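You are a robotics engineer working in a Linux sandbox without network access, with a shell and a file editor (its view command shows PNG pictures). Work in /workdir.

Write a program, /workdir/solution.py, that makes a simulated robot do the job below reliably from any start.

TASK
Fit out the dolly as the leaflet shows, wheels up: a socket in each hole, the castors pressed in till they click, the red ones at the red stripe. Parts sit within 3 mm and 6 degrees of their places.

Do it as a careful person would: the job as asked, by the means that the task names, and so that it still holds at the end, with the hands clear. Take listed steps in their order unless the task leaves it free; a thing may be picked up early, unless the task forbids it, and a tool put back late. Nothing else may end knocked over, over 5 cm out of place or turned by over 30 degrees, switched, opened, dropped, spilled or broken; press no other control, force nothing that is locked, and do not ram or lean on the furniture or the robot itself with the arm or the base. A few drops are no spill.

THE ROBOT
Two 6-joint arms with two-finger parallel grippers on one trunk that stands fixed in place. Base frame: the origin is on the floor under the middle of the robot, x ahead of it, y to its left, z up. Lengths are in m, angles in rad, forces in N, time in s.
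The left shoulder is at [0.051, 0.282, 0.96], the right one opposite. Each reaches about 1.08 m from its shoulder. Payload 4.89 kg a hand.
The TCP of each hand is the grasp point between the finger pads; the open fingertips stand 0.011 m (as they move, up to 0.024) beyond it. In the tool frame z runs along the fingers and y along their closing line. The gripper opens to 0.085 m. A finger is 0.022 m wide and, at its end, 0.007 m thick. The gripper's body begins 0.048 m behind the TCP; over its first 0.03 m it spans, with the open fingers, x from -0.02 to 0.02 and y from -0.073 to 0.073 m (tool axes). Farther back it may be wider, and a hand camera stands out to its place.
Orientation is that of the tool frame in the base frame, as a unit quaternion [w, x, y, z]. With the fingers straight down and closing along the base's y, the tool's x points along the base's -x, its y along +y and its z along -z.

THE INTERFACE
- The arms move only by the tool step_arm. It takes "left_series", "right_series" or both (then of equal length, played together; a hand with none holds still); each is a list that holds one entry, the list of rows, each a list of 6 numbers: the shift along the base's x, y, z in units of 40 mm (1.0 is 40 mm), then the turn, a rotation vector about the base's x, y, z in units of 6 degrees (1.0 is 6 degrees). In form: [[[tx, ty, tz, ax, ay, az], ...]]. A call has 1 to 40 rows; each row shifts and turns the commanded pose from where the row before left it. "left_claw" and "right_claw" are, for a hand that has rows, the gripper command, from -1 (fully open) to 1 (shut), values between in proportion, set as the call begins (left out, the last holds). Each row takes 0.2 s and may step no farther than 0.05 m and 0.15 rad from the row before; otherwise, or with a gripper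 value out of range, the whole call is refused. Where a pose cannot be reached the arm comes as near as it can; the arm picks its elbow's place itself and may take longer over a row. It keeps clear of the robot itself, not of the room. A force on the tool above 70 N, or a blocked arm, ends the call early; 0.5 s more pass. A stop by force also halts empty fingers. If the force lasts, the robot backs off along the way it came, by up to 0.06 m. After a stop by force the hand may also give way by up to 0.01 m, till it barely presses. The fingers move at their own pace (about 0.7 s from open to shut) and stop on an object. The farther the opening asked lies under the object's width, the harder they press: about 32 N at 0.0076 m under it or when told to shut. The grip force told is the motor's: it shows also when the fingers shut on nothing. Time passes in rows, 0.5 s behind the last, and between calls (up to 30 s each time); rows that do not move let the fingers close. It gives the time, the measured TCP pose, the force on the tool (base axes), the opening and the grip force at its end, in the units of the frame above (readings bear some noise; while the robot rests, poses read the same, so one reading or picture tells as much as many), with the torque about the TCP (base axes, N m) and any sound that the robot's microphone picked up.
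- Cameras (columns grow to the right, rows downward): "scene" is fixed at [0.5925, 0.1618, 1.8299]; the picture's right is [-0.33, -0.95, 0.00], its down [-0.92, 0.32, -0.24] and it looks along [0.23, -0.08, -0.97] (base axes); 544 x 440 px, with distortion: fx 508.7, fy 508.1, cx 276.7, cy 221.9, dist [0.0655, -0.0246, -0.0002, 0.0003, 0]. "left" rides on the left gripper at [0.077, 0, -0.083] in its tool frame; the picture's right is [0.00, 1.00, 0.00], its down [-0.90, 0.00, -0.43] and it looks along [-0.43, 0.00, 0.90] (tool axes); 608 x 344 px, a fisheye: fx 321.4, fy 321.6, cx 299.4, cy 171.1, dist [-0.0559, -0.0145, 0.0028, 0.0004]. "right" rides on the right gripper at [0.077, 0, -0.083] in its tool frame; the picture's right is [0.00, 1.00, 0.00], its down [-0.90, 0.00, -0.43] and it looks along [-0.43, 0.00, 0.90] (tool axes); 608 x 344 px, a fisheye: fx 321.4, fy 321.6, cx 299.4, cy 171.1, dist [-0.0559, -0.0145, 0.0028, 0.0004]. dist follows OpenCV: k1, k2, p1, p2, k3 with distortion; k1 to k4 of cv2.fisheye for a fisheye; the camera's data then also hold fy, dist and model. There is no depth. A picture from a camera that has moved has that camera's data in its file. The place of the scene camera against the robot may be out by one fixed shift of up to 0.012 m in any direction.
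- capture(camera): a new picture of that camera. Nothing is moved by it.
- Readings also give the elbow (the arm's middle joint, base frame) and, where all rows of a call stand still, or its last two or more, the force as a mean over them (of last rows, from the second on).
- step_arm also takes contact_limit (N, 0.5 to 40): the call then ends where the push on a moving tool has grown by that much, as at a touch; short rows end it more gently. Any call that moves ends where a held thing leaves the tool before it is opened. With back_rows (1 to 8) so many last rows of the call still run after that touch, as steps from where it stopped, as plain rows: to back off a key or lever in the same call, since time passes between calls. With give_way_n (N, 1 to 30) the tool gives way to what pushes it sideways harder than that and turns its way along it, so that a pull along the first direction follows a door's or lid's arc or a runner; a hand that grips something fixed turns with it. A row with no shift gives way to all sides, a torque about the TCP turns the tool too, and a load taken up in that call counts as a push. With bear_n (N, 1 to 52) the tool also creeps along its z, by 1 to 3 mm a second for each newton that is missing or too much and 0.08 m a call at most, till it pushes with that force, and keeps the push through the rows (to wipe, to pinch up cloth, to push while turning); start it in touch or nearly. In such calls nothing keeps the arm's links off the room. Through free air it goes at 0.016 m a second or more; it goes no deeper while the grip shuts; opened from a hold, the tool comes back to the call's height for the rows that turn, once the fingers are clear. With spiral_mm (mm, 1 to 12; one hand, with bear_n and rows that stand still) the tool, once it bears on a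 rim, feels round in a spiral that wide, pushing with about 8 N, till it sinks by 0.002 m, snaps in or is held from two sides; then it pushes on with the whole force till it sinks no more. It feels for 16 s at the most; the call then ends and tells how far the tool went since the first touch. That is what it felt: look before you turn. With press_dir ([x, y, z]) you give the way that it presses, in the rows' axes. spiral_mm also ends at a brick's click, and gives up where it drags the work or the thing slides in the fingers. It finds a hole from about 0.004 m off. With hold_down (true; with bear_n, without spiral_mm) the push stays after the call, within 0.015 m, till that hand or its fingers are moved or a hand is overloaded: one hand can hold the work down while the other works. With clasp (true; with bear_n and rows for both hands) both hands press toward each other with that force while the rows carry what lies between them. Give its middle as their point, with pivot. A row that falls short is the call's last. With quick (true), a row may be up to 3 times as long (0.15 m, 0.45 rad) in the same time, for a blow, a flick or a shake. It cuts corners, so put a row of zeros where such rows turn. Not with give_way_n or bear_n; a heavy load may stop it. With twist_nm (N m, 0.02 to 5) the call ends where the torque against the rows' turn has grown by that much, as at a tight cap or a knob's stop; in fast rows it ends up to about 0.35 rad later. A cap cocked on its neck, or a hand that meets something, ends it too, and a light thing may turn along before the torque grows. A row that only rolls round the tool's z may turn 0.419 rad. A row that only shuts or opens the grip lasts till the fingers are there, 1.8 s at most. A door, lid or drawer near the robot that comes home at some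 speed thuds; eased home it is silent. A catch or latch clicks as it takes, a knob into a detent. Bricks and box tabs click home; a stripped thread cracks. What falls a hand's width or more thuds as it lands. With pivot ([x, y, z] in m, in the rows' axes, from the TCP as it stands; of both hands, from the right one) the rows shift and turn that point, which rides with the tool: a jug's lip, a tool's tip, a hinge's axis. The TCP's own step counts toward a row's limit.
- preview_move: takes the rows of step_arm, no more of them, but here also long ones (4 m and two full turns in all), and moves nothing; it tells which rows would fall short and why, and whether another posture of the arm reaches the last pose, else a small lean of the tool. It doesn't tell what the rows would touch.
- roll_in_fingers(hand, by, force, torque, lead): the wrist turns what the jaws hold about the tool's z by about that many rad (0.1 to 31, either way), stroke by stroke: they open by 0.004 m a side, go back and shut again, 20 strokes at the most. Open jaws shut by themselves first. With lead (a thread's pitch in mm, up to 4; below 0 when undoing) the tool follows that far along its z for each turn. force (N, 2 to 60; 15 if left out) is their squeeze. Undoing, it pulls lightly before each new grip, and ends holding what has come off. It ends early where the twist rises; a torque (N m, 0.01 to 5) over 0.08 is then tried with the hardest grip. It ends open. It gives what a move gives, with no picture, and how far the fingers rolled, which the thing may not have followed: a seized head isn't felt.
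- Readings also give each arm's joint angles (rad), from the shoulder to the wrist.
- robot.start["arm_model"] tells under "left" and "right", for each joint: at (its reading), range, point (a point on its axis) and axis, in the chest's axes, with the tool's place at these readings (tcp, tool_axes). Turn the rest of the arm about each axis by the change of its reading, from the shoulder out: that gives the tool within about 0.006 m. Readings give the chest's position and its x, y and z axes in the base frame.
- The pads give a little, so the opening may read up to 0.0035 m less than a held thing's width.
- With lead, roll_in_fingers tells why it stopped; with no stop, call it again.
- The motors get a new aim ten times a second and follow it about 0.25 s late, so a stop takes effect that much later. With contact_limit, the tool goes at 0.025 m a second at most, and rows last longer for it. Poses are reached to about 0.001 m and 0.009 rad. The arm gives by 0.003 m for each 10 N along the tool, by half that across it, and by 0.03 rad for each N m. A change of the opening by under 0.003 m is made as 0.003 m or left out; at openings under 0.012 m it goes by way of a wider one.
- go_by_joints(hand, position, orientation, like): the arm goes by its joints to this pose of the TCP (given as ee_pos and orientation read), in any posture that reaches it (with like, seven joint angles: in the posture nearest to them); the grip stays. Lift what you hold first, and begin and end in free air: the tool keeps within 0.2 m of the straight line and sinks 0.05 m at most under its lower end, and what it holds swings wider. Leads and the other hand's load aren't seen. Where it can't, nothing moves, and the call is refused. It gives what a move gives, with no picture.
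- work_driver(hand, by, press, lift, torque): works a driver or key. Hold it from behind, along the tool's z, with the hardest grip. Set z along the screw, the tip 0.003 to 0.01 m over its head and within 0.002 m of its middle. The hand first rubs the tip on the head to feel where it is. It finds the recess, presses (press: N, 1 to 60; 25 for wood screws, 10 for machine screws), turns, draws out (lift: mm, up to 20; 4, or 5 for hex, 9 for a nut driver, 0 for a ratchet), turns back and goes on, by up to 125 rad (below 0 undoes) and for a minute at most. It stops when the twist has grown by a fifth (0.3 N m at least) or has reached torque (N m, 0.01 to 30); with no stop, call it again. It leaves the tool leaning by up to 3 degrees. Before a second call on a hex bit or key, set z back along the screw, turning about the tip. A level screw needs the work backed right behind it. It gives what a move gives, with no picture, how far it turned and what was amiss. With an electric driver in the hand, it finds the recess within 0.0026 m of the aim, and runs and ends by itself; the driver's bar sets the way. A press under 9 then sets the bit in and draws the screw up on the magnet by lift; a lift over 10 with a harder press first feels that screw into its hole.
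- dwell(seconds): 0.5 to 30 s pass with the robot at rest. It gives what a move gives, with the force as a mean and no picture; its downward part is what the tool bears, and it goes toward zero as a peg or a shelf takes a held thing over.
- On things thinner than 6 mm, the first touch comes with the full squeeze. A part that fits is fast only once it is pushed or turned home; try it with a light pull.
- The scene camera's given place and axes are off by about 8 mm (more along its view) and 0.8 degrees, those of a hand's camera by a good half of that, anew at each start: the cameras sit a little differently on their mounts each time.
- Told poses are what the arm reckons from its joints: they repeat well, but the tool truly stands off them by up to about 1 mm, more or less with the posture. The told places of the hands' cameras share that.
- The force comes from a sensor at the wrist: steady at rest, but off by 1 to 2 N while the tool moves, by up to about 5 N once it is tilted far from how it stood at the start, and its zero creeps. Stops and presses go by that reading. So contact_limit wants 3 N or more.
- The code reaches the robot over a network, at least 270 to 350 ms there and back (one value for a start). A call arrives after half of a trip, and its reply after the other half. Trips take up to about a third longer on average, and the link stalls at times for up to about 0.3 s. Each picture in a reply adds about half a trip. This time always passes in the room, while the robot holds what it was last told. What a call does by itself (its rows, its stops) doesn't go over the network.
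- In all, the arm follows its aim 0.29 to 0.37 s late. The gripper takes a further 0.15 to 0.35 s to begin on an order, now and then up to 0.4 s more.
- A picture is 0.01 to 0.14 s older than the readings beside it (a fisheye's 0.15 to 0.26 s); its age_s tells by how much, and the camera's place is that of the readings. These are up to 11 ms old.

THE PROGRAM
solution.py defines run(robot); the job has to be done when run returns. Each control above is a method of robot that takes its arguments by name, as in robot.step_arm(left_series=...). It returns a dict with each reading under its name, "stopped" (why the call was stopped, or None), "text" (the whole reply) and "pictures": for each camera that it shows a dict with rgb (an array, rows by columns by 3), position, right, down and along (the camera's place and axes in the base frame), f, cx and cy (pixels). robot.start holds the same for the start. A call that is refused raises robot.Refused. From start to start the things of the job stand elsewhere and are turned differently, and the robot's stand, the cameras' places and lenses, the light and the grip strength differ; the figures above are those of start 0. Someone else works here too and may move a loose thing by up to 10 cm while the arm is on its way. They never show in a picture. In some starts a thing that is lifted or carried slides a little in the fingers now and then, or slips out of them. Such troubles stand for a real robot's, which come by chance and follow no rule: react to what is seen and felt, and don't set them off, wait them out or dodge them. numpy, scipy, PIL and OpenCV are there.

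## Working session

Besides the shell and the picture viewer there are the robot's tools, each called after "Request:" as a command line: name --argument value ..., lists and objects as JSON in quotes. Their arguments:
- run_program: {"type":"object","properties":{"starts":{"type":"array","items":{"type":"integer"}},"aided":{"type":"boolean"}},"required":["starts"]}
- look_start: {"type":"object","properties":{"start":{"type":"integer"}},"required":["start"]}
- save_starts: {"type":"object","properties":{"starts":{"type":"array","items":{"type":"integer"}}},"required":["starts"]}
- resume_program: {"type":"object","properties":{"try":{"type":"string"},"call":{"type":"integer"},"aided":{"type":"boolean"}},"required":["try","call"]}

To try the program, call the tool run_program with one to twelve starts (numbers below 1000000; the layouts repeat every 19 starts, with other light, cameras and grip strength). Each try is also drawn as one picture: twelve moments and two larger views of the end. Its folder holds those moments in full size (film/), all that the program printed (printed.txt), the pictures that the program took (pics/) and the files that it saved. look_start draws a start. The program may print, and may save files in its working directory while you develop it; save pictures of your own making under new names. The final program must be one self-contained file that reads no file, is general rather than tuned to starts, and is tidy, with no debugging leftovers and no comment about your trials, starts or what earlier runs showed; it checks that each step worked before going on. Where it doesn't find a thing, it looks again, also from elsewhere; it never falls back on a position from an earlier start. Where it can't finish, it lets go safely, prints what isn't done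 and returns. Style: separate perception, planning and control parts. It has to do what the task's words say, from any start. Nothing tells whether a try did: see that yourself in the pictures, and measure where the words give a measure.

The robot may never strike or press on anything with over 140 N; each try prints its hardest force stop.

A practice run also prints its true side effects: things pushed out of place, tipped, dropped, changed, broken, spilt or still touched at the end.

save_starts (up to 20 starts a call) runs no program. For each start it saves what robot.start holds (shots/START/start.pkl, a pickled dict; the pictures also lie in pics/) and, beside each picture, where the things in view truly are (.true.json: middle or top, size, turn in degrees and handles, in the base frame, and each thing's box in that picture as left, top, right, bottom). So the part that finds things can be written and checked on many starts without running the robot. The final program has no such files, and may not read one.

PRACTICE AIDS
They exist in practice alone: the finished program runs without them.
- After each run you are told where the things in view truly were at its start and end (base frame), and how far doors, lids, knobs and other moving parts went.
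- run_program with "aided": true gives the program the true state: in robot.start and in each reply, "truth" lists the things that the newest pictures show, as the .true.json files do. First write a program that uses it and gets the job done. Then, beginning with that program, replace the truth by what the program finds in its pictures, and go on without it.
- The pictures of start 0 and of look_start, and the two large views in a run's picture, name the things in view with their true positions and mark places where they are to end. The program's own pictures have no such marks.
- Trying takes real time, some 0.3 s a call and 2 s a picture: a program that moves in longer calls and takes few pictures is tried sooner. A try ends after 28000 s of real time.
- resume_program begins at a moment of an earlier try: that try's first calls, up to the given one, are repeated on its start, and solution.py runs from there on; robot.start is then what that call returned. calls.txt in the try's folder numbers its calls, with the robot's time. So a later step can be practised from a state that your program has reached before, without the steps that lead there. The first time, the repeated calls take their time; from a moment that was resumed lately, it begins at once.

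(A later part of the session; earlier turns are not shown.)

```bash
cd /workdir && ls -la . src dev && cat build.sh && cat src/a_models.py
```

```text
.:
total 92
drwxr-xr-x  9 agent agent  4096 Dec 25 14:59 .
drwxr-xr-x 22 root  root   4096 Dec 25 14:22 ..
-rwxr-xr-x  1 agent agent   170 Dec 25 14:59 build.sh
drwxr-xr-x  2 agent agent  4096 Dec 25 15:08 dev
drwxr-xr-x  2 agent agent  4096 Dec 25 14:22 pics
drwxr-xr-x 19 agent agent  4096 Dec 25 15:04 runs
drwxr-xr-x 30 agent agent  4096 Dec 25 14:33 shots
-rw-r--r--  1 agent agent 51540 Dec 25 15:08 solution.py
drwxr-xr-x  2 agent agent  4096 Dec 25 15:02 src
drwxr-xr-x  3 agent agent  4096 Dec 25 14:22 start0
drwxr-xr-x  2 agent agent  4096 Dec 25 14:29 v

dev:
total 18888
drwxr-xr-x 2 agent agent     4096 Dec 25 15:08 .
drwxr-xr-x 9 agent agent     4096 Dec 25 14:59 ..
-rw-r--r-- 1 agent agent     2794 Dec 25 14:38 base.py
-rw-r--r-- 1 agent agent     1268 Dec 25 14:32 cam0.py
-rw-r--r-- 1 agent agent 19196840 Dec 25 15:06 col.npy
-rw-r--r-- 1 agent agent     1399 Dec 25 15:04 collect.py
-rw-r--r-- 1 agent agent     6979 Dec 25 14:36 eng0.py
-rw-r--r-- 1 agent agent     5403 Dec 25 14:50 exp7.py
-rw-r--r-- 1 agent agent     1528 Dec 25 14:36 m1.py
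-rw-r--r-- 1 agent agent     2190 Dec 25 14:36 m2.py
-rw-r--r-- 1 agent agent     3037 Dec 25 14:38 m3.py
-rw-r--r-- 1 agent agent     3499 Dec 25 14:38 models0.py
-rw-r--r-- 1 agent agent      736 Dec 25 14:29 sheet.py
-rw-r--r-- 1 agent agent    51540 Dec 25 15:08 sol.py
-rw-r--r-- 1 agent agent      764 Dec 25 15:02 t_board.py
-rw-r--r-- 1 agent agent     1807 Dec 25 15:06 t_cal.py
-rw-r--r-- 1 agent agent     2781 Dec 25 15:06 t_col.py
-rw-r--r-- 1 agent agent     1443 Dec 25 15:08 t_find.py
-rw-r--r-- 1 agent agent     1203 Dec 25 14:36 x1.pkl
-rw-r--r-- 1 agent agent     1315 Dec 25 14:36 x2.pkl
-rw-r--r-- 1 agent agent     5426 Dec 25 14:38 x3.pkl

src:
total 64
drwxr-xr-x 2 agent agent  4096 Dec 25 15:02 .
drwxr-xr-x 9 agent agent  4096 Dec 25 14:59 ..
-rw-r--r-- 1 agent agent 15520 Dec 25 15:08 a_models.py
-rw-r--r-- 1 agent agent 22820 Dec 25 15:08 b_perception.py
-rw-r--r-- 1 agent agent  9896 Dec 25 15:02 c_planning.py
-rw-r--r-- 1 agent agent  3304 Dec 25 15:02 d_control.py
#!/bin/sh
# joins the modules into solution.py; extra files given as arguments are appended
cd /workdir
cat src/[a-e]_*.py > dev/sol.py
cat dev/sol.py "$@" > solution.py
"""Fit out the box dolly: a socket into each hole of the deck, then the grey and the red castors.

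The file has five parts:
  models      the shapes of the board, the kit and the hand
  perception  finds the board and the parts in the pictures and measures their poses
  planning    kinematics, clearances, paths, and the grasps that bring a part to its place
  control     moves one arm
  the job     takes the leaflet's steps in their order and checks each of them

Lengths are in metres, angles in radians, forces in newtons. A pose is a 4 x 4 matrix.
"""
from dataclasses import dataclass, field
from functools import cached_property, lru_cache
from itertools import product

import cv2
import numpy as np
from scipy.spatial import ConvexHull, cKDTree
from scipy.spatial.transform import Rotation

# =====================================================================================
# Models
# =====================================================================================

X, Y, Z = np.eye(3)
DEGREE = np.pi / 180
RANDOM = np.random.default_rng(0)


def length(vectors):
    return np.sqrt((vectors * vectors).sum(-1))


def unit(vectors):
    return vectors / np.maximum(length(vectors), 1e-12)[..., None]


def frame(rotation=np.eye(3), place=(0, 0, 0)):
    rotation, place = np.asarray(rotation), np.asarray(place)
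    pose = np.zeros(np.broadcast_shapes(rotation.shape[:-2], place.shape[:-1]) + (4, 4))
    pose[..., :3, :3], pose[..., :3, 3], pose[..., 3, 3] = rotation, place, 1
    return pose


def shift(offset):
    return frame(place=offset)


def turn(axis, angle=1.0):
    """Turn about an axis through the origin; without an angle the axis is a rotation vector."""
    vectors = np.asarray(axis) * np.asarray(angle, float)[..., None]
    matrices = Rotation.from_rotvec(vectors.reshape(-1, 3)).as_matrix()
    return frame(matrices.reshape(vectors.shape + (3,)))


def twist(steps, centre=np.zeros(3)):
    """A shift (first three numbers) and a turn about the centre (last three)."""
    return shift(steps[..., :3] + centre) @ turn(steps[..., 3:]) @ shift(-centre)


def inverse(pose):
    back = np.swapaxes(pose[..., :3, :3], -1, -2)
    return frame(back, -(back @ pose[..., :3, 3:])[..., 0])


def moved(pose, points):
    """Points (n x 3) as one pose or each of many poses carries them."""
    return points @ np.swapaxes(pose[..., :3, :3], -1, -2) + pose[..., None, :3, 3]


def spot(pose, point):
    """One point as one pose or each of many poses carries it."""
    return pose[..., :3, :3] @ point + pose[..., :3, 3]


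def turn_between(first, second):
    """The rotation vector, in the outer frame, that turns the first pose like the second."""
    change = second[..., :3, :3] @ np.swapaxes(first[..., :3, :3], -1, -2)
    return Rotation.from_matrix(change.reshape(-1, 3, 3)).as_rotvec().reshape(change.shape[:-1])


def tilt(direction):
    return np.arccos(np.clip(direction[..., 2], -1, 1))


def even_points(count):
    """Points that cover the unit square evenly, however many of the first ones are taken."""
    return (0.5 + np.arange(count)[:, None] * np.array([0.75487767, 0.56984029])) % 1


def even_directions(count):
    height = 1 - (2 * np.arange(count) + 1) / count
    around = np.arange(count) * np.pi * (3 - np.sqrt(5))
    return np.c_[np.sqrt(1 - height ** 2)[:, None] * np.c_[np.cos(around), np.sin(around)], height]


def block(x, y, z):
    """An upright box, as its low and its high corner."""
    return np.sort([x, y, z], axis=1).T.astype(float)


def corners(box):
    return np.array(list(product(*box.T)))


def lathe(profile, sides, centre=(0, 0, 0), axis=2):
    """Corners of a round body with the given (radius, height) rings."""
    around = np.arange(sides) * 2 * np.pi / sides
    rings = [np.c_[radius * np.cos(around), radius * np.sin(around), np.full(sides, height)]
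             for radius, height in profile]
    return np.concatenate(rings)[:, [0, 1, 2] if axis == 2 else [0, 2, 1]] + centre


def prism(outline, across):
    return np.array([(x, y, z) for x, z in outline for y in across])


GREEN, WOOD, RED, GREY, DARK, STEEL, WHITE, HOLE, BENCH, UNKNOWN = range(10)


class Solid:
    """A convex piece of one colour, with sample points along its edges."""

    def __init__(self, points, colour, creased=True, spacing=0.002):
        hull = ConvexHull(points)
        self.corners, self.colour, self.faces = points, colour, points[hull.simplices]
        self.planes = np.unique(hull.equations.round(6) + 0.0, axis=0)
        self.middle = (points.min(0) + points.max(0)) / 2
        self.radius = length(points - self.middle).max()

        face, corner = np.nonzero(hull.neighbors > np.arange(len(self.faces))[:, None])
        sides = hull.equations[np.c_[face, hull.neighbors[face, corner]]]
        bend = (sides[:, 0, :3] * sides[:, 1, :3]).sum(1)
        start = self.faces[face, (corner + 1) % 3]
        along = self.faces[face, (corner + 2) % 3] - start
        counts = np.maximum(1, np.round(length(along) / spacing)).astype(int) * (bend < 1 - 1e-6)
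        edge = np.repeat(np.arange(len(counts)), counts)
        share = (np.arange(len(edge)) - (np.cumsum(counts) - counts)[edge] + 0.5) / counts[edge]
        self.edge_points = start[edge] + share[:, None] * along[edge]
        self.edge_tangents = unit(along[edge])
        self.edge_sides = sides[edge]
        self.edge_creased = (bend[edge] < 0.55) & creased

    def entry(self, origins, rays):
        """How far along its unit direction each ray enters; infinite where it misses."""
        reach = np.full(len(rays), np.inf)
        to_middle = self.middle - origins
        near = (to_middle ** 2).sum(-1) - (to_middle * rays).sum(-1) ** 2 < self.radius ** 2
        if near.any():
            origins = origins if origins.ndim == 1 else origins[near]
            slope = rays[near] @ self.planes[:, :3].T + 1e-12
            meeting = -(origins @ self.planes[:, :3].T + self.planes[:, 3]) / slope
            enter = np.where(slope < 0, meeting, -np.inf).max(1)
            leave = np.where(slope > 0, meeting, np.inf).min(1)
            reach[near] = np.where((enter < leave) & (enter > 0), enter, np.inf)
        return reach


class Shape:
    """A rigid thing made of convex pieces."""

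    SIGHT_DIRECTIONS = even_directions(240)
    SIGHT_POINTS = 240

    def __init__(self, solids):
        self.solids = solids
        self.corners = np.concatenate([solid.corners for solid in solids])
        self.middle = (self.corners.min(0) + self.corners.max(0)) / 2
        self.radius = length(self.corners - self.middle).max()
        self.edge_points = np.concatenate([solid.edge_points for solid in solids])
        self.edge_tangents = np.concatenate([solid.edge_tangents for solid in solids])
        self.edge_sides = np.concatenate([solid.edge_sides for solid in solids])
        self.edge_creased = np.concatenate([solid.edge_creased for solid in solids])

    def cast(self, origins, rays):
        """Distance to the first piece that each ray meets, and that piece's colour."""
        reach = np.array([solid.entry(origins, rays) for solid in self.solids])
        return reach.min(0), np.array([solid.colour for solid in self.solids])[reach.argmin(0)]

    def hides(self, eye, points):
        return self.cast(eye, unit(points - eye))[0] < length(points - eye) - 0.0005

    def outline(self, eye):
        """Indices of the edge points that show as edges from there."""
        facing = self.edge_sides @ np.append(eye, 1) > 0
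        shown = np.nonzero((facing[:, 0] != facing[:, 1]) | (facing[:, 0] & self.edge_creased))[0]
        return shown[~self.hides(eye, self.edge_points[shown])]

    @cached_property
    def skin(self):
        """Points about 4 mm apart that stand for the shape in checks of clearance."""
        points = self.edge_points[np.argsort(-length(self.edge_points - self.middle))]
        return points[np.unique(np.floor(points / 0.004), axis=0, return_index=True)[1]]

    @cached_property
    def sights(self):
        """For each sight direction: points spread over what shows, their colours, and its area."""
        points, colours, areas = [], [], []
        for direction in self.SIGHT_DIRECTIONS:
            axes = np.linalg.svd(direction[None])[2][1:]
            flat = self.corners @ axes.T
            size = np.ptp(flat, axis=0)
            origins = (flat.min(0) + even_points(4 * self.SIGHT_POINTS) * size) @ axes + direction
            reach, colour = self.cast(origins, np.broadcast_to(-direction, origins.shape))
            hits = np.nonzero(np.isfinite(reach))[0]
            areas.append(size.prod() * len(hits) / len(origins))
            hits = np.resize(hits, self.SIGHT_POINTS)
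            points.append(origins[hits] - reach[hits, None] * direction)
            colours.append(colour[hits])
        return np.array(points, np.float32), np.array(colours), np.array(areas)


def hole_mouth(centre, radius):
    return Solid(lathe([(radius, 0), (radius, 0.0001)], 24, centre), HOLE, False, 0.003)


# The board's frame: origin on the mat under the deck's middle, x to the right, y away from the
# robot. The deck's frame is the same, but with x toward the red stripe.
SIGNS = list(product((-1, 1), (1, -1)))
MAT_BLOCK = block((-0.43, 0.43), (-0.17, 0.17), (-0.012, 0))
DECK_BLOCK = block((-0.145, 0.145), (-0.1, 0.1), (0, 0.028))
STRIPE_BLOCK = block((0.122, 0.141), (-0.045, 0.045), (0.028, 0.0281))
RACK_BLOCKS = [block((side * (x - 0.022), side * (x + 0.022)), (-0.08, 0.07), (0, height))
               for x, height in ((0.215, 0.01), (0.31, 0.03)) for side in (-1, 1)]
STOP_BLOCKS = [block(sx * np.array(x), sy * np.array(y), (0, 0.005)) for sx, sy in SIGNS
               for x, y in (((0.114, 0.136), (0.101, 0.111)), ((0.146, 0.156), (0.069, 0.091)))]
DECK_HOLES = np.array([(0.108 * sx, 0.066 * sy, 0.028) for sx, sy in SIGNS])
SOCKET_RACK_HOLES = np.array([(0.215 * sx, 0.045 * sy - 0.005, 0.01) for sx, sy in SIGNS])
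CASTOR_RACK_HOLES = np.array([(0.31 * sx, 0.045 * sy - 0.005, 0.03) for sx, sy in SIGNS])
BENCH_BLOCK = block((-0.65, 0.57), (-0.205, 0.7), (-0.7, -0.012))
KEEP_OUT_BLOCKS = [block((-0.3, 0.3), (0.19, 0.5), (-0.1, 0.28)),  # the leaflet's stand
                   block((-0.65, 0.6), (0.34, 0.7), (-0.1, 0.12)),  # stores at the back
                   block((-1.0, -0.64), (-1.0, 1.0), (-0.7, 1.5))]  # the wall beside the bench

BOARD = Shape([Solid(corners(MAT_BLOCK), GREEN, spacing=0.01)]
              + [Solid(corners(box), WOOD, spacing=0.005) for box in RACK_BLOCKS + STOP_BLOCKS]
              + [hole_mouth(centre, 0.0083) for centre in SOCKET_RACK_HOLES]
              + [hole_mouth(centre, 0.0052) for centre in CASTOR_RACK_HOLES])
BENCH_TOP = Shape([Solid(corners(block((-0.6, 0.55), (-0.2, 0.19), (-0.03, -0.012))), BENCH, spacing=1)])
DECK = Shape([Solid(corners(DECK_BLOCK), WOOD, spacing=0.005),
              Solid(corners(STRIPE_BLOCK), RED, False, 0.004)]
             + [hole_mouth(centre, 0.0078) for centre in DECK_HOLES])

# A part's frame: origin on the face that it sits on, z up. A castor's wheel trails along x.
FLANGE_RADIUS, FLANGE_HEIGHT, BODY_RADIUS, BODY_LENGTH = 0.014, 0.009, 0.0075, 0.021
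WHEEL_CENTRE, WHEEL_RADIUS = np.array([0.013, 0, 0.04]), 0.025
FORK_WIDTH, STEM_LENGTH = 0.032, 0.0265


def socket_shape():
    return Shape([
        Solid(lathe([(FLANGE_RADIUS, 0), (FLANGE_RADIUS, FLANGE_HEIGHT)], 40), WHITE),
        Solid(lathe([(BODY_RADIUS, -BODY_LENGTH), (BODY_RADIUS, 0.001)], 24), WHITE),
        hole_mouth((0, 0, FLANGE_HEIGHT), 0.0062)])


def castor_shape(colour):
    tyre = [(WHEEL_RADIUS - inset, side * half) for side in (-1, 1)
            for inset, half in ((0.002, 0.01), (0.0006, 0.0094), (0, 0.008))]
    stem = [(0.005, 0.001)] + [(radius, rise - STEM_LENGTH) for radius, rise in
                               ((0.005, 0.005), (0.0043, 0.0024), (0.0022, 0.0005), (0.0005, 0))]
    fork = [(-0.0136, 0.009), (0.0157, 0.009), (0.0217, 0.0423), (0.0169, 0.0479), (0.0069, 0.0469)]
    lever = [(0.0153, 0.008), (0.0147, 0.012), (0.0492, 0.0172), (0.0498, 0.0132)]
    solids = [Solid(lathe(tyre, 40, WHEEL_CENTRE, axis=1), colour, False),
              Solid(lathe([(0.016, -0.0106), (0.016, 0.0106)], 32, WHEEL_CENTRE, axis=1), DARK),
              Solid(lathe([(0.016, 0.0027), (0.016, 0.009)], 32), STEEL),
              Solid(lathe([(0.0124, 0), (0.0124, 0.0035)], 32), STEEL, False),
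              Solid(lathe(stem, 20), STEEL, False)]
    solids += [Solid(prism(fork, side * (FORK_WIDTH / 2 - np.array([0, 0.002]))), STEEL, False)
               for side in (-1, 1)]
    if colour == RED:
        solids.append(Solid(prism(lever, (-0.0087, 0.0087)), RED))
    return Shape(solids)


@dataclass(frozen=True, eq=False)
class Kind:
    """A kind of part: its mark is the colour, and the centre the point, that it is spotted by."""
    name: str
    count: int
    shape: Shape
    mark: int
    centre: np.ndarray
    shank: float

    def discord(self, first, second):
        """How far two poses of such a part lie apart; a socket's turn does not count."""
        landmarks = np.array([self.centre, 0 * Z, -self.shank * Z])
        return length(moved(first, landmarks) - moved(second, landmarks)).max(-1)


SOCKET = Kind("socket", 4, socket_shape(), WHITE, FLANGE_HEIGHT / 2 * Z, BODY_LENGTH)
GREY_CASTOR = Kind("grey castor", 2, castor_shape(GREY), GREY, WHEEL_CENTRE, STEM_LENGTH)
RED_CASTOR = Kind("red castor", 2, castor_shape(RED), RED, WHEEL_CENTRE, STEM_LENGTH)


@dataclass(eq=False)
class Part:
    """One part of the kit, with the views that show it where it is now."""
    kind: Kind
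    pose: np.ndarray
    views: list = field(default_factory=list)

    @property
    def centre(self):
        return spot(self.pose, self.kind.centre)


# The hand, in the tool's frame.
WIDE_OPEN = 0.085
CAMERA_MOUNT = frame(unit(np.array([[0, 1, 0], [-0.9028, 0, -0.43], [-0.43, 0, 0.9028]])).T,
                     (0.077, 0, -0.083))


def fingertip(opening):
    """How far beyond the tool's origin the fingers end; they swing forward as they shut."""
    return np.sqrt(0.0575 ** 2 - (opening / 2 - 0.0055) ** 2) - 0.033


@lru_cache(maxsize=None)
def hand_blocks(millimetres):
    """Boxes round the +y half of the hand at that opening, the pad first."""
    y, z = millimetres / 2000, fingertip(millimetres / 1000)
    return np.array([block((-0.011, 0.011), (y, y + 0.007), (z - 0.0375, z)),
                     block((-0.009, 0.009), (y + 0.005, y + 0.0135), (z - 0.04, z - 0.006)),
                     block((-0.015, 0.015), (y, y + 0.031), (z - 0.056, z - 0.037)),
                     block((-0.02, 0.02), (0, max(0.065, y + 0.031)), (-0.1, z - 0.052)),
                     block((-0.038, 0.038), (0, 0.038), (-0.2, -0.098)),
                     block((0.038, 0.096), (0, 0.015), (-0.12, -0.078)),
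                     block((-0.054, -0.03), (0, 0.015), (-0.117, -0.079))])


def both_halves(boxes):
    return [corners(box) * (1, side, 1) for box in boxes for side in (-1, 1)]


@lru_cache(maxsize=None)
def pad_shape(millimetres):
    return Shape([Solid(points, GREY) for points in both_halves(hand_blocks(millimetres)[:1])])


@lru_cache(maxsize=None)
def finger_shape(millimetres):
    """All that the fingers may cover in their own camera's picture."""
    margin = np.array([[-0.0015, -0.0005, 0], [0.0015, 0.002, 0.0015]])
    boxes = hand_blocks(millimetres)[:4] + margin
    return Shape([Solid(points, DARK, spacing=0.1) for points in both_halves(boxes)])
```

```bash
cd /workdir && cat src/b_perception.py
```

```text
# =====================================================================================
# Perception
# =====================================================================================

class Camera:
    """A lens and, for a hand's camera, its best known place on the tool."""

    def __init__(self, picture):
        self.focal = np.array([picture["f"], picture["fy"]], np.float32)
        self.middle = np.array([picture["cx"], picture["cy"]], np.float32)
        self.size = np.array(picture["rgb"].shape[1::-1])
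        self.fisheye = picture["model"] == "fisheye"
        self.bend = [float(k) for k in picture["dist"]]
        self.mount = CAMERA_MOUNT
        self.mat_hue = np.zeros(3, np.float32)

    def spread(self, angle):
        """How far from the middle, in focal lengths, a ray at that angle to the axis lands."""
        k = self.bend
        if self.fisheye:
            square = angle * angle
            return angle * (1 + square * (k[0] + square * (k[1] + square * (k[2] + square * k[3]))))
        square = np.tan(angle) ** 2
        return np.tan(angle) * (1 + square * (k[0] + square * (k[1] + square * k[4])))

    def pixels(self, points):
        aside = np.hypot(points[..., 0], points[..., 1]) + 1e-9
        angle = np.minimum(np.arctan2(aside, points[..., 2]), 1.4 if self.fisheye else 0.8)
        return points[..., :2] * (self.spread(angle) / aside)[..., None] * self.focal + self.middle

    def covers(self, pixels, margin):
        return ((pixels > margin) & (pixels < self.size - 1 - margin)).all(-1)

    @cached_property
    def rays(self):
        """The direction of every pixel of the picture at half size, row after row."""
        rows, columns = np.indices(self.size[::-1] // 2).reshape(2, -1)
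        flat = (2 * np.c_[columns, rows] + 0.5 - self.middle) / self.focal
        angles = np.linspace(0, 1.4, 700)
        angle = np.interp(length(flat), self.spread(angles), angles)
        return np.c_[unit(flat) * np.sin(angle)[:, None], np.cos(angle)]


def sample(image, pixels):
    """An image's values between its pixels; zero outside."""
    pixels = pixels.astype(np.float32).reshape(-1, pixels.shape[-2], 2)
    strips = [cv2.remap(image, pixels[first:first + 30000], None, cv2.INTER_LINEAR)
              for first in range(0, len(pixels), 30000)]
    return np.concatenate(strips)


class View:
    """A picture with the pose of the tool that carried its camera: as told, and as found."""

    def __init__(self, camera, picture, tool_place=None, opening=WIDE_OPEN):
        u, _, vt = np.linalg.svd(np.array([picture[axis] for axis in ("right", "down", "along")]).T)
        self.told = frame(u @ vt, picture["position"]) @ inverse(CAMERA_MOUNT)
        if tool_place is not None:
            self.told[:3, 3] = tool_place
        self.camera, self.tool, self.millimetres = camera, self.told, round(opening * 1000)
        self.rgb = picture["rgb"]

    @property
    def pose(self):
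        return self.tool @ self.camera.mount

    @cached_property
    def tones(self):
        return cv2.GaussianBlur(np.sqrt(self.rgb.astype(np.float32) / 255), (0, 0), 0.6)

    @cached_property
    def greenness(self):
        """1 on the mat, -1 on other things."""
        red, green, blue = cv2.split(cv2.GaussianBlur(self.rgb.astype(np.float32), (0, 0), 0.8) + 6)
        return np.clip((green / np.maximum(red, blue) - 1.08) / 0.07, -1, 1)

    @cached_property
    def hues(self):
        """At half size, the logarithms of red to green, of blue to green, and of green."""
        small = cv2.resize(self.rgb.astype(np.float32), None, fx=0.5, fy=0.5,
                           interpolation=cv2.INTER_AREA)
        red, green, blue = cv2.split(np.log(small + 6))
        return np.dstack([red - green, blue - green, green])

    def pixels(self, points):
        return self.camera.pixels(moved(inverse(self.pose), points))

    def shown_edges(self, shape, pose, screens):
        """Indices of the shape's edge points in this picture; screens are (shape, pose) pairs."""
        eye = self.pose[:3, 3]
        shown = shape.outline(spot(inverse(pose), eye))
        shown = shown[self.camera.covers(self.pixels(moved(pose, shape.edge_points[shown])), 7)]
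        if shape is not pad_shape(self.millimetres):
            screens = [*screens, (finger_shape(self.millimetres), self.tool)]
        for screen, screen_pose in screens:
            if screen is not shape or not np.allclose(screen_pose, pose, atol=0.02):
                back = inverse(screen_pose)
                shown = shown[~screen.hides(spot(back, eye),
                                            moved(back @ pose, shape.edge_points[shown]))]
        return shown

    def match_edges(self, points, tangents, reach, image):
        """Look across each edge (in the camera's frame) for the picture's edge within `reach`.

        Gives the directions across, the distances in pixels, and how clear each edge is (0 to 1).
        """
        pixels = self.camera.pixels(points)
        along = unit(self.camera.pixels(points + 1e-4 * tangents) - pixels)
        across = along[:, ::-1] * (-1, 1)
        steps = np.arange(-reach - 1, reach + 1.1, 0.5)
        tracks = pixels[:, None] + steps[:, None] * across[:, None]
        profile = np.mean([sample(image, tracks + k * along[:, None]) for k in (-1, 0, 1)], 0)
        slope = length((profile[:, 2:] - profile[:, :-2]).reshape(len(points), len(steps) - 2, -1))
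        peak = (slope[:, 1:-1] >= slope[:, 2:]) & (slope[:, 1:-1] > slope[:, :-2])
        merit = peak * np.minimum(slope[:, 1:-1], 0.08) * np.exp(-(steps[2:-2] / reach) ** 2)
        best, every = merit.argmax(1), np.arange(len(points))
        before, top, after = (slope[every, best + k] for k in range(3))
        between = 0.25 * (before - after) / np.minimum(before - 2 * top + after, -1e-9)
        clearness = np.clip((top - 0.012) / 0.04, 0, 1) * peak.any(1)
        return across, steps[2:-2][best] + np.clip(between, -0.5, 0.5), clearness


def fit_edges(targets, arrange, spread, reaches, screens=(), green_only=False):
    """Find the numbers, expected within `spread` of zero, that lay the shapes on their edges.

    Targets are (view, shape) pairs; arrange(numbers) gives each shape's pose in its camera's frame.
    Returns the numbers and, per target, the count of edge points shown and of those borne out.
    """
    spread = np.maximum(spread, 1e-7)
    numbers = np.zeros(len(spread))
    for reach in reaches:
        poses = arrange(numbers)
        rates = np.array([arrange(numbers + 1e-6 * step) - poses
                          for step in np.eye(len(spread))])[:, :, :3] / 1e-6
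        rows, misses, weights = [np.zeros((0, len(spread)))], [[]], [[]]
        counts = np.zeros(len(targets), int)
        for k, ((view, shape), pose) in enumerate(zip(targets, poses)):
            shown = view.shown_edges(shape, view.pose @ pose, screens)
            counts[k] = len(shown)
            if not len(shown):
                continue
            points = moved(pose, shape.edge_points[shown])
            image = view.greenness / 10 if green_only else view.tones
            across, miss, clearness = view.match_edges(
                points, shape.edge_tangents[shown] @ pose[:3, :3].T, reach, image)
            drifts = view.camera.pixels(points + 1e-5 * np.eye(3)[:, None])
            pull = ((drifts - view.camera.pixels(points)) * across).sum(-1).T / 1e-5
            levers = pull[:, :, None] * np.c_[shape.edge_points[shown], np.ones(len(shown))][:, None]
            rows.append(levers.reshape(-1, 12) @ rates[:, k].reshape(-1, 12).T)
            misses.append(miss)
            weights.append(clearness)
        rows, misses, weights = map(np.concatenate, (rows, misses, weights))
        step = np.zeros(len(spread))
        for _ in range(8):
            trust = weights / (1 + (3 * (misses - rows @ step) / reach) ** 2) ** 2
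            normal = rows.T @ (rows * trust[:, None]) + np.diag(spread ** -2.0)
            step = np.linalg.solve(normal, rows.T @ (trust * misses) - numbers / spread ** 2)
        numbers = numbers + step
    support = np.sqrt(weights) * np.exp(-(misses - rows @ step) ** 2)
    owner = np.repeat(np.arange(len(targets)), counts)
    return numbers, counts, np.bincount(owner, support, len(targets))


def climb(score, poses, spread, rounds, centre=np.zeros(3), brood=24):
    """Random hill climbing of many poses at once. Rounds are (size of step, poses kept)."""
    for scale, kept in rounds:
        steps = RANDOM.normal(size=(len(poses), brood, 6)) * spread * scale
        steps *= np.linspace(0, 1.3, brood)[:, None]
        tried = poses[:, None] @ twist(steps, centre)
        marks = score(tried.reshape(-1, 4, 4), scale).reshape(len(poses), brood)
        order = np.argsort(-marks.max(1))[:kept]
        poses, marks = tried[order, marks[order].argmax(1)], marks[order].max(1)
    return poses, marks


def find_board(views):
    """The board's rough pose from where the pictures are green, and how well they agree."""
    grid = np.array(list(product(np.arange(-0.465, 0.47, 0.015), np.arange(-0.205, 0.21, 0.015))))
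    reach, colour = Shape(BOARD.solids + DECK.solids).cast(
        np.c_[grid, np.ones(len(grid))], np.broadcast_to(-Z, (len(grid), 3)))
    points = np.c_[grid, np.where(np.isfinite(reach), 1 - reach, 0)].astype(np.float32)
    signs = np.where(np.isfinite(reach) & (colour == GREEN), 1.0, -1.0)

    def score(poses, scale):
        chosen = slice(None, None, 5 if scale > 0.3 else 1)
        total = 0
        for view in views:
            local = moved((inverse(view.pose) @ poses).astype(np.float32), points[chosen])
            image = cv2.GaussianBlur(view.greenness, (0, 0), 1 + 8 * scale)
            total = total + sample(image, view.camera.pixels(local)) @ signs[chosen]
        return total / len(signs[chosen]) / len(views)

    guesses = np.array(list(product(np.arange(0.6, 1.11, 0.1), np.arange(-0.3, 0.31, 0.1),
                                    (0.65, 0.75, 0.85), np.array([-120, -90, -60]) * DEGREE)))
    poses = shift(guesses[:, :3]) @ turn(Z, guesses[:, 3])
    poses = poses[np.argsort(-score(poses, 1))[:30]]
    rounds = [(1, 20), (1, 14), (0.7, 10), (0.5, 8), (0.35, 4), (0.25, 3), (0.15, 2)]
    rounds += [(0.1, 1), (0.07, 1), (0.05, 1), (0.03, 1)]
    poses, marks = climb(score, poses, np.array([0.04, 0.04, 0.04, 0, 0, 0.12]), rounds)
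    return poses[0], marks[0]


def find_deck(views, board):
    """The deck's pose in its stops: the way round that puts the stripe where red shows."""
    def redness(pose):
        points = moved(pose, np.linspace(*(STRIPE_BLOCK.mean(0) + np.outer((-1, 1), 0.04 * Y)), 9))
        tones = np.concatenate([sample(view.tones, view.pixels(points))[0] for view in views])
        return (tones[:, 0] + tones[:, 2] - 2 * tones[:, 1]).sum()
    return max([board, board @ turn(Z, np.pi)], key=redness)


TOOL_SPREAD = np.array([0.0006] * 3 + [0.0012] * 3)
DECK_SPREAD = np.array([0.0007, 0.0007, 0, 0, 0, 0.005])


def calibrate(views, board, deck):
    """Measure the board, the deck and the cameras' mounts together, and correct the views.

    Returns the two poses and the share of their edges that the pictures bear out.
    """
    cameras = list(dict.fromkeys(view.camera for view in views))
    stages = [(True, (14, 10, 6), 0.02), (False, (5, 3), 0.005), (False, (5, 3, 2, 2), 0.002)]
    for stage, (green_only, reaches, doubt) in enumerate(stages):
        with_pads = stage == len(stages) - 1

        def unpack(numbers):
            steps = twist(numbers.reshape(-1, 6))
            mounts = {camera: camera.mount @ step for camera, step in zip(cameras, steps[2:])}
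            tools = [view.told @ step for view, step in zip(views, steps[2 + len(cameras):])]
            return board @ steps[0], board @ steps[0] @ inverse(board) @ deck @ steps[1], mounts, tools

        def arrange(numbers):
            new_board, new_deck, mounts, tools = unpack(numbers)
            back = inverse(np.array([mounts[view.camera] for view in views]))
            seen = back @ inverse(np.array(tools))
            return np.concatenate([seen @ new_board, seen @ new_deck] + [back] * with_pads)

        targets = [(view, shape) for shape in (BOARD, DECK) for view in views]
        targets += [(view, pad_shape(view.millimetres)) for view in views] * with_pads
        spread = np.concatenate([doubt * np.array([1, 1, 1, 0, 0, 2]), DECK_SPREAD * with_pads]
                                + [np.full(6, min(doubt, 0.006))] * len(cameras)
                                + [TOOL_SPREAD] * len(views))
        numbers, shown, borne = fit_edges(targets, arrange, spread, reaches,
                                          [(BOARD, board), (DECK, deck)], green_only)
        board, deck, mounts, tools = unpack(numbers)
        for camera in cameras:
            camera.mount = mounts[camera]
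    for view, tool in zip(views, tools):
        view.tool = tool
    for camera in cameras:
        camera.mat_hue = np.median(np.concatenate(
            [view.hues[view.greenness[::2, ::2] > 0.9] for view in views if view.camera is camera]), 0)
    return board, deck, borne[:2 * len(views)].sum() / max(shown[:2 * len(views)].sum(), 1)


# How each colour looks beside the mat: blobs of (share, middle, spread) in the terms of View.hues.
LOOKS = {
    GREEN: [(0.8, (0, 0, 0), (0.025, 0.025, 0.15)), (0.2, (0.02, 0, -0.4), (0.04, 0.04, 0.35))],
    WOOD: [(0.7, (0.42, -0.2, 0.3), (0.035, 0.06, 0.17)), (0.3, (0.4, -0.2, -0.3), (0.05, 0.09, 0.35))],
    RED: [(1, (1.12, 0.05, -0.6), (0.2, 0.08, 0.4))],
    GREY: [(0.7, (0.21, 0.17, 0.18), (0.025, 0.03, 0.17)), (0.3, (0.21, 0.12, -0.25), (0.05, 0.06, 0.35))],
    DARK: [(1, (0.24, 0.14, -0.5), (0.04, 0.04, 0.28))],
    STEEL: [(0.7, (0.22, 0.14, 0.35), (0.03, 0.04, 0.28)), (0.3, (0.24, 0.02, -0.2), (0.11, 0.11, 0.45))],
    WHITE: [(0.6, (0.22, 0.1, 0.72), (0.03, 0.03, 0.11)), (0.4, (0.23, 0.09, 0.3), (0.04, 0.05, 0.3))],
    HOLE: [(0.5, (0.22, 0.1, -0.2), (0.04, 0.05, 0.4)), (0.5, (0.33, -0.2, -0.8), (0.17, 0.22, 0.45))],
    BENCH: [(0.9, (0.21, 0.13, 0.49), (0.02, 0.025, 0.07)), (0.1, (0.2, 0.13, 0.2), (0.025, 0.03, 0.2))],
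    UNKNOWN: [(0.7, (0.23, 0.1, 0.5), (0.05, 0.08, 0.25)), (0.3, (0.35, 0, -0.3), (0.25, 0.2, 0.7))]}


class Evidence:
    """For one view, how much better each colour explains a pixel than the things known so far."""

    def __init__(self, view, screens):
        self.view = view
        self.to_camera = inverse(view.pose)
        self.depth = np.full(view.hues.shape[:2], np.inf, np.float32)
        self.expected = np.full(view.hues.shape[:2], UNKNOWN)
        for shape, pose in screens:
            self.draw(shape, pose)
        self.draw(finger_shape(view.millimetres), view.tool)
        self.depth[view.hues[..., 2] < np.log(9)] = 0
        hues = self.evenly_lit(view.hues - view.camera.mat_hue)
        self.fits = np.log(1.5 + np.array([
            sum(share / np.prod(spread) * np.exp(-0.5 * (((hues - middle) / spread) ** 2).sum(-1))
                for share, middle, spread in LOOKS[colour]) / 16 for colour in sorted(LOOKS)],
            np.float32))
        self.weigh()

    def draw(self, shape, pose):
        back = inverse(pose) @ self.view.pose
        reach, colour = shape.cast(back[:3, 3], self.view.camera.rays @ back[:3, :3].T)
        nearer = reach < self.depth.ravel()
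        self.depth.ravel()[nearer], self.expected.ravel()[nearer] = reach[nearer], colour[nearer]

    def evenly_lit(self, hues):
        """Take out broad light and shade, as the mat, the wood and the bench show them."""
        usual = np.array([LOOKS[colour][0][1] for colour in sorted(LOOKS)], np.float32)
        bare = np.isin(self.expected, (GREEN, WOOD, BENCH))
        excess, light = hues - usual[self.expected], 0
        for tolerance in ((0.1, 0.1, 0.6), (0.06, 0.06, 0.2)):
            trust = bare * np.exp(-0.5 * (((excess - light) / tolerance) ** 2).sum(-1))
            sums = np.dstack([excess * trust[..., None], trust]).astype(np.float32)
            sums = cv2.GaussianBlur(sums, (0, 0), 14)
            light = sums[..., :3] / (sums[..., 3:] + 0.03)
        return hues - light

    def weigh(self):
        known = np.take_along_axis(self.fits, self.expected[None], 0)
        self.sharp = np.clip(self.fits - known, -2.5, 2.5) / 2.5
        self.sharp[:, self.depth == 0] = 0
        self.soft = np.array([cv2.GaussianBlur(layer, (0, 0), 1.3) for layer in self.sharp])

    def explain(self, part):
        self.draw(part.kind.shape, part.pose)
        self.weigh()

    def look_up(self, points):
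        """Row and column of points in the camera's frame, and whether they could show there."""
        pixels = self.view.camera.pixels(points)
        inside = self.view.camera.covers(pixels, 1)
        column, row = np.moveaxis(((pixels + 0.5) / 2 * inside[..., None]).astype(np.int32), -1, 0)
        return row, column, inside & (length(points) < self.depth[row, column] + 0.002)

    def rate(self, shape, poses, count, sharp):
        """The evidence over the shape's image at each pose, and the area that could show."""
        points, colours, areas = shape.sights
        local = (self.to_camera @ poses).astype(np.float32)
        toward_eye = -(spot(local, shape.middle)[:, None] @ local[:, :3, :3])[:, 0]
        sight = (toward_eye @ shape.SIGHT_DIRECTIONS.T).argmax(1)
        row, column, shows = self.look_up(moved(local, points[sight, :count]))
        layers = self.sharp if sharp else self.soft
        evidence = layers[colours[sight, :count], row, column] * shows
        return evidence.mean(1) * areas[sight], shows.mean(1) * areas[sight]


def likely_spots(kind, evidences, board):
    """Places over the bench where several views show the kind's colour, the likeliest first."""
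    grid = np.stack(np.meshgrid(np.arange(-0.58, 0.56, 0.008), np.arange(-0.2, 0.23, 0.008),
                                np.arange(0, 0.09, 0.008)), -1).reshape(-1, 3)
    grid = moved(board, grid).astype(np.float32)
    total, seen = np.zeros(len(grid)), np.zeros(len(grid))
    for evidence in evidences:
        colours = [kind.mark] if kind is SOCKET else [kind.mark, DARK]
        shown = np.maximum(evidence.sharp[colours], 0)
        shown = shown[0] + (0.5 * shown[-1] if kind is GREY_CASTOR else 0)
        shown = cv2.GaussianBlur(shown, (0, 0), 3.5 if kind is SOCKET else 6)
        points = moved(evidence.to_camera.astype(np.float32), grid)
        row, column, shows = evidence.look_up(points)
        shows &= length(points) < NEAR_ENOUGH
        total += shows * np.sqrt(shown[row, column])
        seen += shows
    merit = total / (seen + 0.7) * (seen >= 2)
    while merit.max() > 0.2:
        place = grid[merit.argmax()]
        merit[length((grid - place) * (1, 1, 0.5)) < 0.025] = 0
        yield place


NEAR_ENOUGH = 0.47
PART_SPREAD = np.array([0.003] * 3 + [0.12] * 3)


def measure(kind, pose, views, screens, spread=PART_SPREAD, reaches=(5, 3, 2)):
    """Fit a part to its edges. Gives its pose and, per view, the edge points shown and borne out."""
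    back = inverse(np.array([view.pose for view in views]))
    numbers, shown, borne = fit_edges([(view, kind.shape) for view in views],
                                      lambda step: back @ pose @ twist(step, kind.centre),
                                      spread, reaches, screens)
    return pose @ twist(numbers, kind.centre), shown, borne


def best_reading(kind, poses, evidences, screens, spread=PART_SPREAD):
    """Fit the first few distinct poses to the edges; gives the best as (pose, edges, colours).

    The last two tell, from 0 to 1, how well the edges and the colours bear that pose out.
    """
    readings, views = [], [evidence.view for evidence in evidences]
    while len(poses) and len(readings) < 4:
        pose, shown, borne = measure(kind, poses[0], views, screens, spread)
        poses = poses[kind.discord(poses, poses[0]) > 0.005]
        evidence, area = np.sum([e.rate(kind.shape, pose[None], None, True) for e in evidences], 0)[:, 0]
        readings.append((borne.sum() * 1.5e-6 + evidence - 0.2 * area, pose,
                         borne.sum() / max(shown.sum(), 30), evidence / max(area, 1e-4)))
    return max(readings, key=lambda reading: reading[0])[1:]


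def colour_score(kind, evidences):
    def score(poses, scale):
        count, sharp = (40, False) if scale > 0.4 else (120, scale < 0.2)
        return sum(evidence.rate(kind.shape, poses, count, sharp)[0] for evidence in evidences)
    return score


SEARCH_ROUNDS = [(1, 90), (0.8, 60), (0.6, 45), (0.45, 32), (0.35, 24), (0.25, 18), (0.18, 12)]


def read_spot(kind, place, evidences, screens):
    """The pose of that kind of part, lying any way, that best explains the views of a place."""
    poses = frame(Rotation.random(3000, random_state=RANDOM).as_matrix(),
                  place + RANDOM.normal(size=(3000, 3)) * 0.004) @ shift(-kind.centre)
    score = colour_score(kind, evidences)
    poses = poses[np.argsort(-score(poses, 1))[:140]]
    poses, _ = climb(score, poses, np.array([0.005] * 3 + [0.25] * 3), SEARCH_ROUNDS, kind.centre)
    return best_reading(kind, poses, evidences, screens)


def views_of(place, views):
    return [view for view in views if length(view.pose[:3, 3] - place) < NEAR_ENOUGH
            and view.camera.covers(view.pixels(place[None]), 0)[0]]


def fixtures(board, deck):
    return [(BENCH_TOP, board), (BOARD, board), (DECK, deck)]


def as_screens(parts):
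    return [(part.kind.shape, part.pose) for part in parts]


def find_parts(views, board, deck, known):
    """The parts that the views show besides the known ones."""
    parts = list(known)
    evidences = [Evidence(view, fixtures(board, deck) + as_screens(parts)) for view in views]
    for kind in (RED_CASTOR, GREY_CASTOR, SOCKET):
        barren = []
        while sum(part.kind is kind for part in parts) < kind.count and len(barren) < 4:
            place = next((place for place in likely_spots(kind, evidences, board)
                          if all(length(place - other) > 0.02 for other in barren)), None)
            if place is None:
                break
            near = views_of(place, views)
            pose, edges, colours = read_spot(kind, place, [e for e in evidences if e.view in near],
                                             fixtures(board, deck) + as_screens(parts))
            TRACE(kind.name, place, pose, edges, colours)
            if edges > 0.35 and colours > 0.15 and edges + colours > 0.7:
                parts.append(Part(kind, pose, near))
                for evidence in evidences:
                    evidence.explain(parts[-1])
            else:
                barren.append(place)
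    return parts[len(known):]


def TRACE(*a): pass
```

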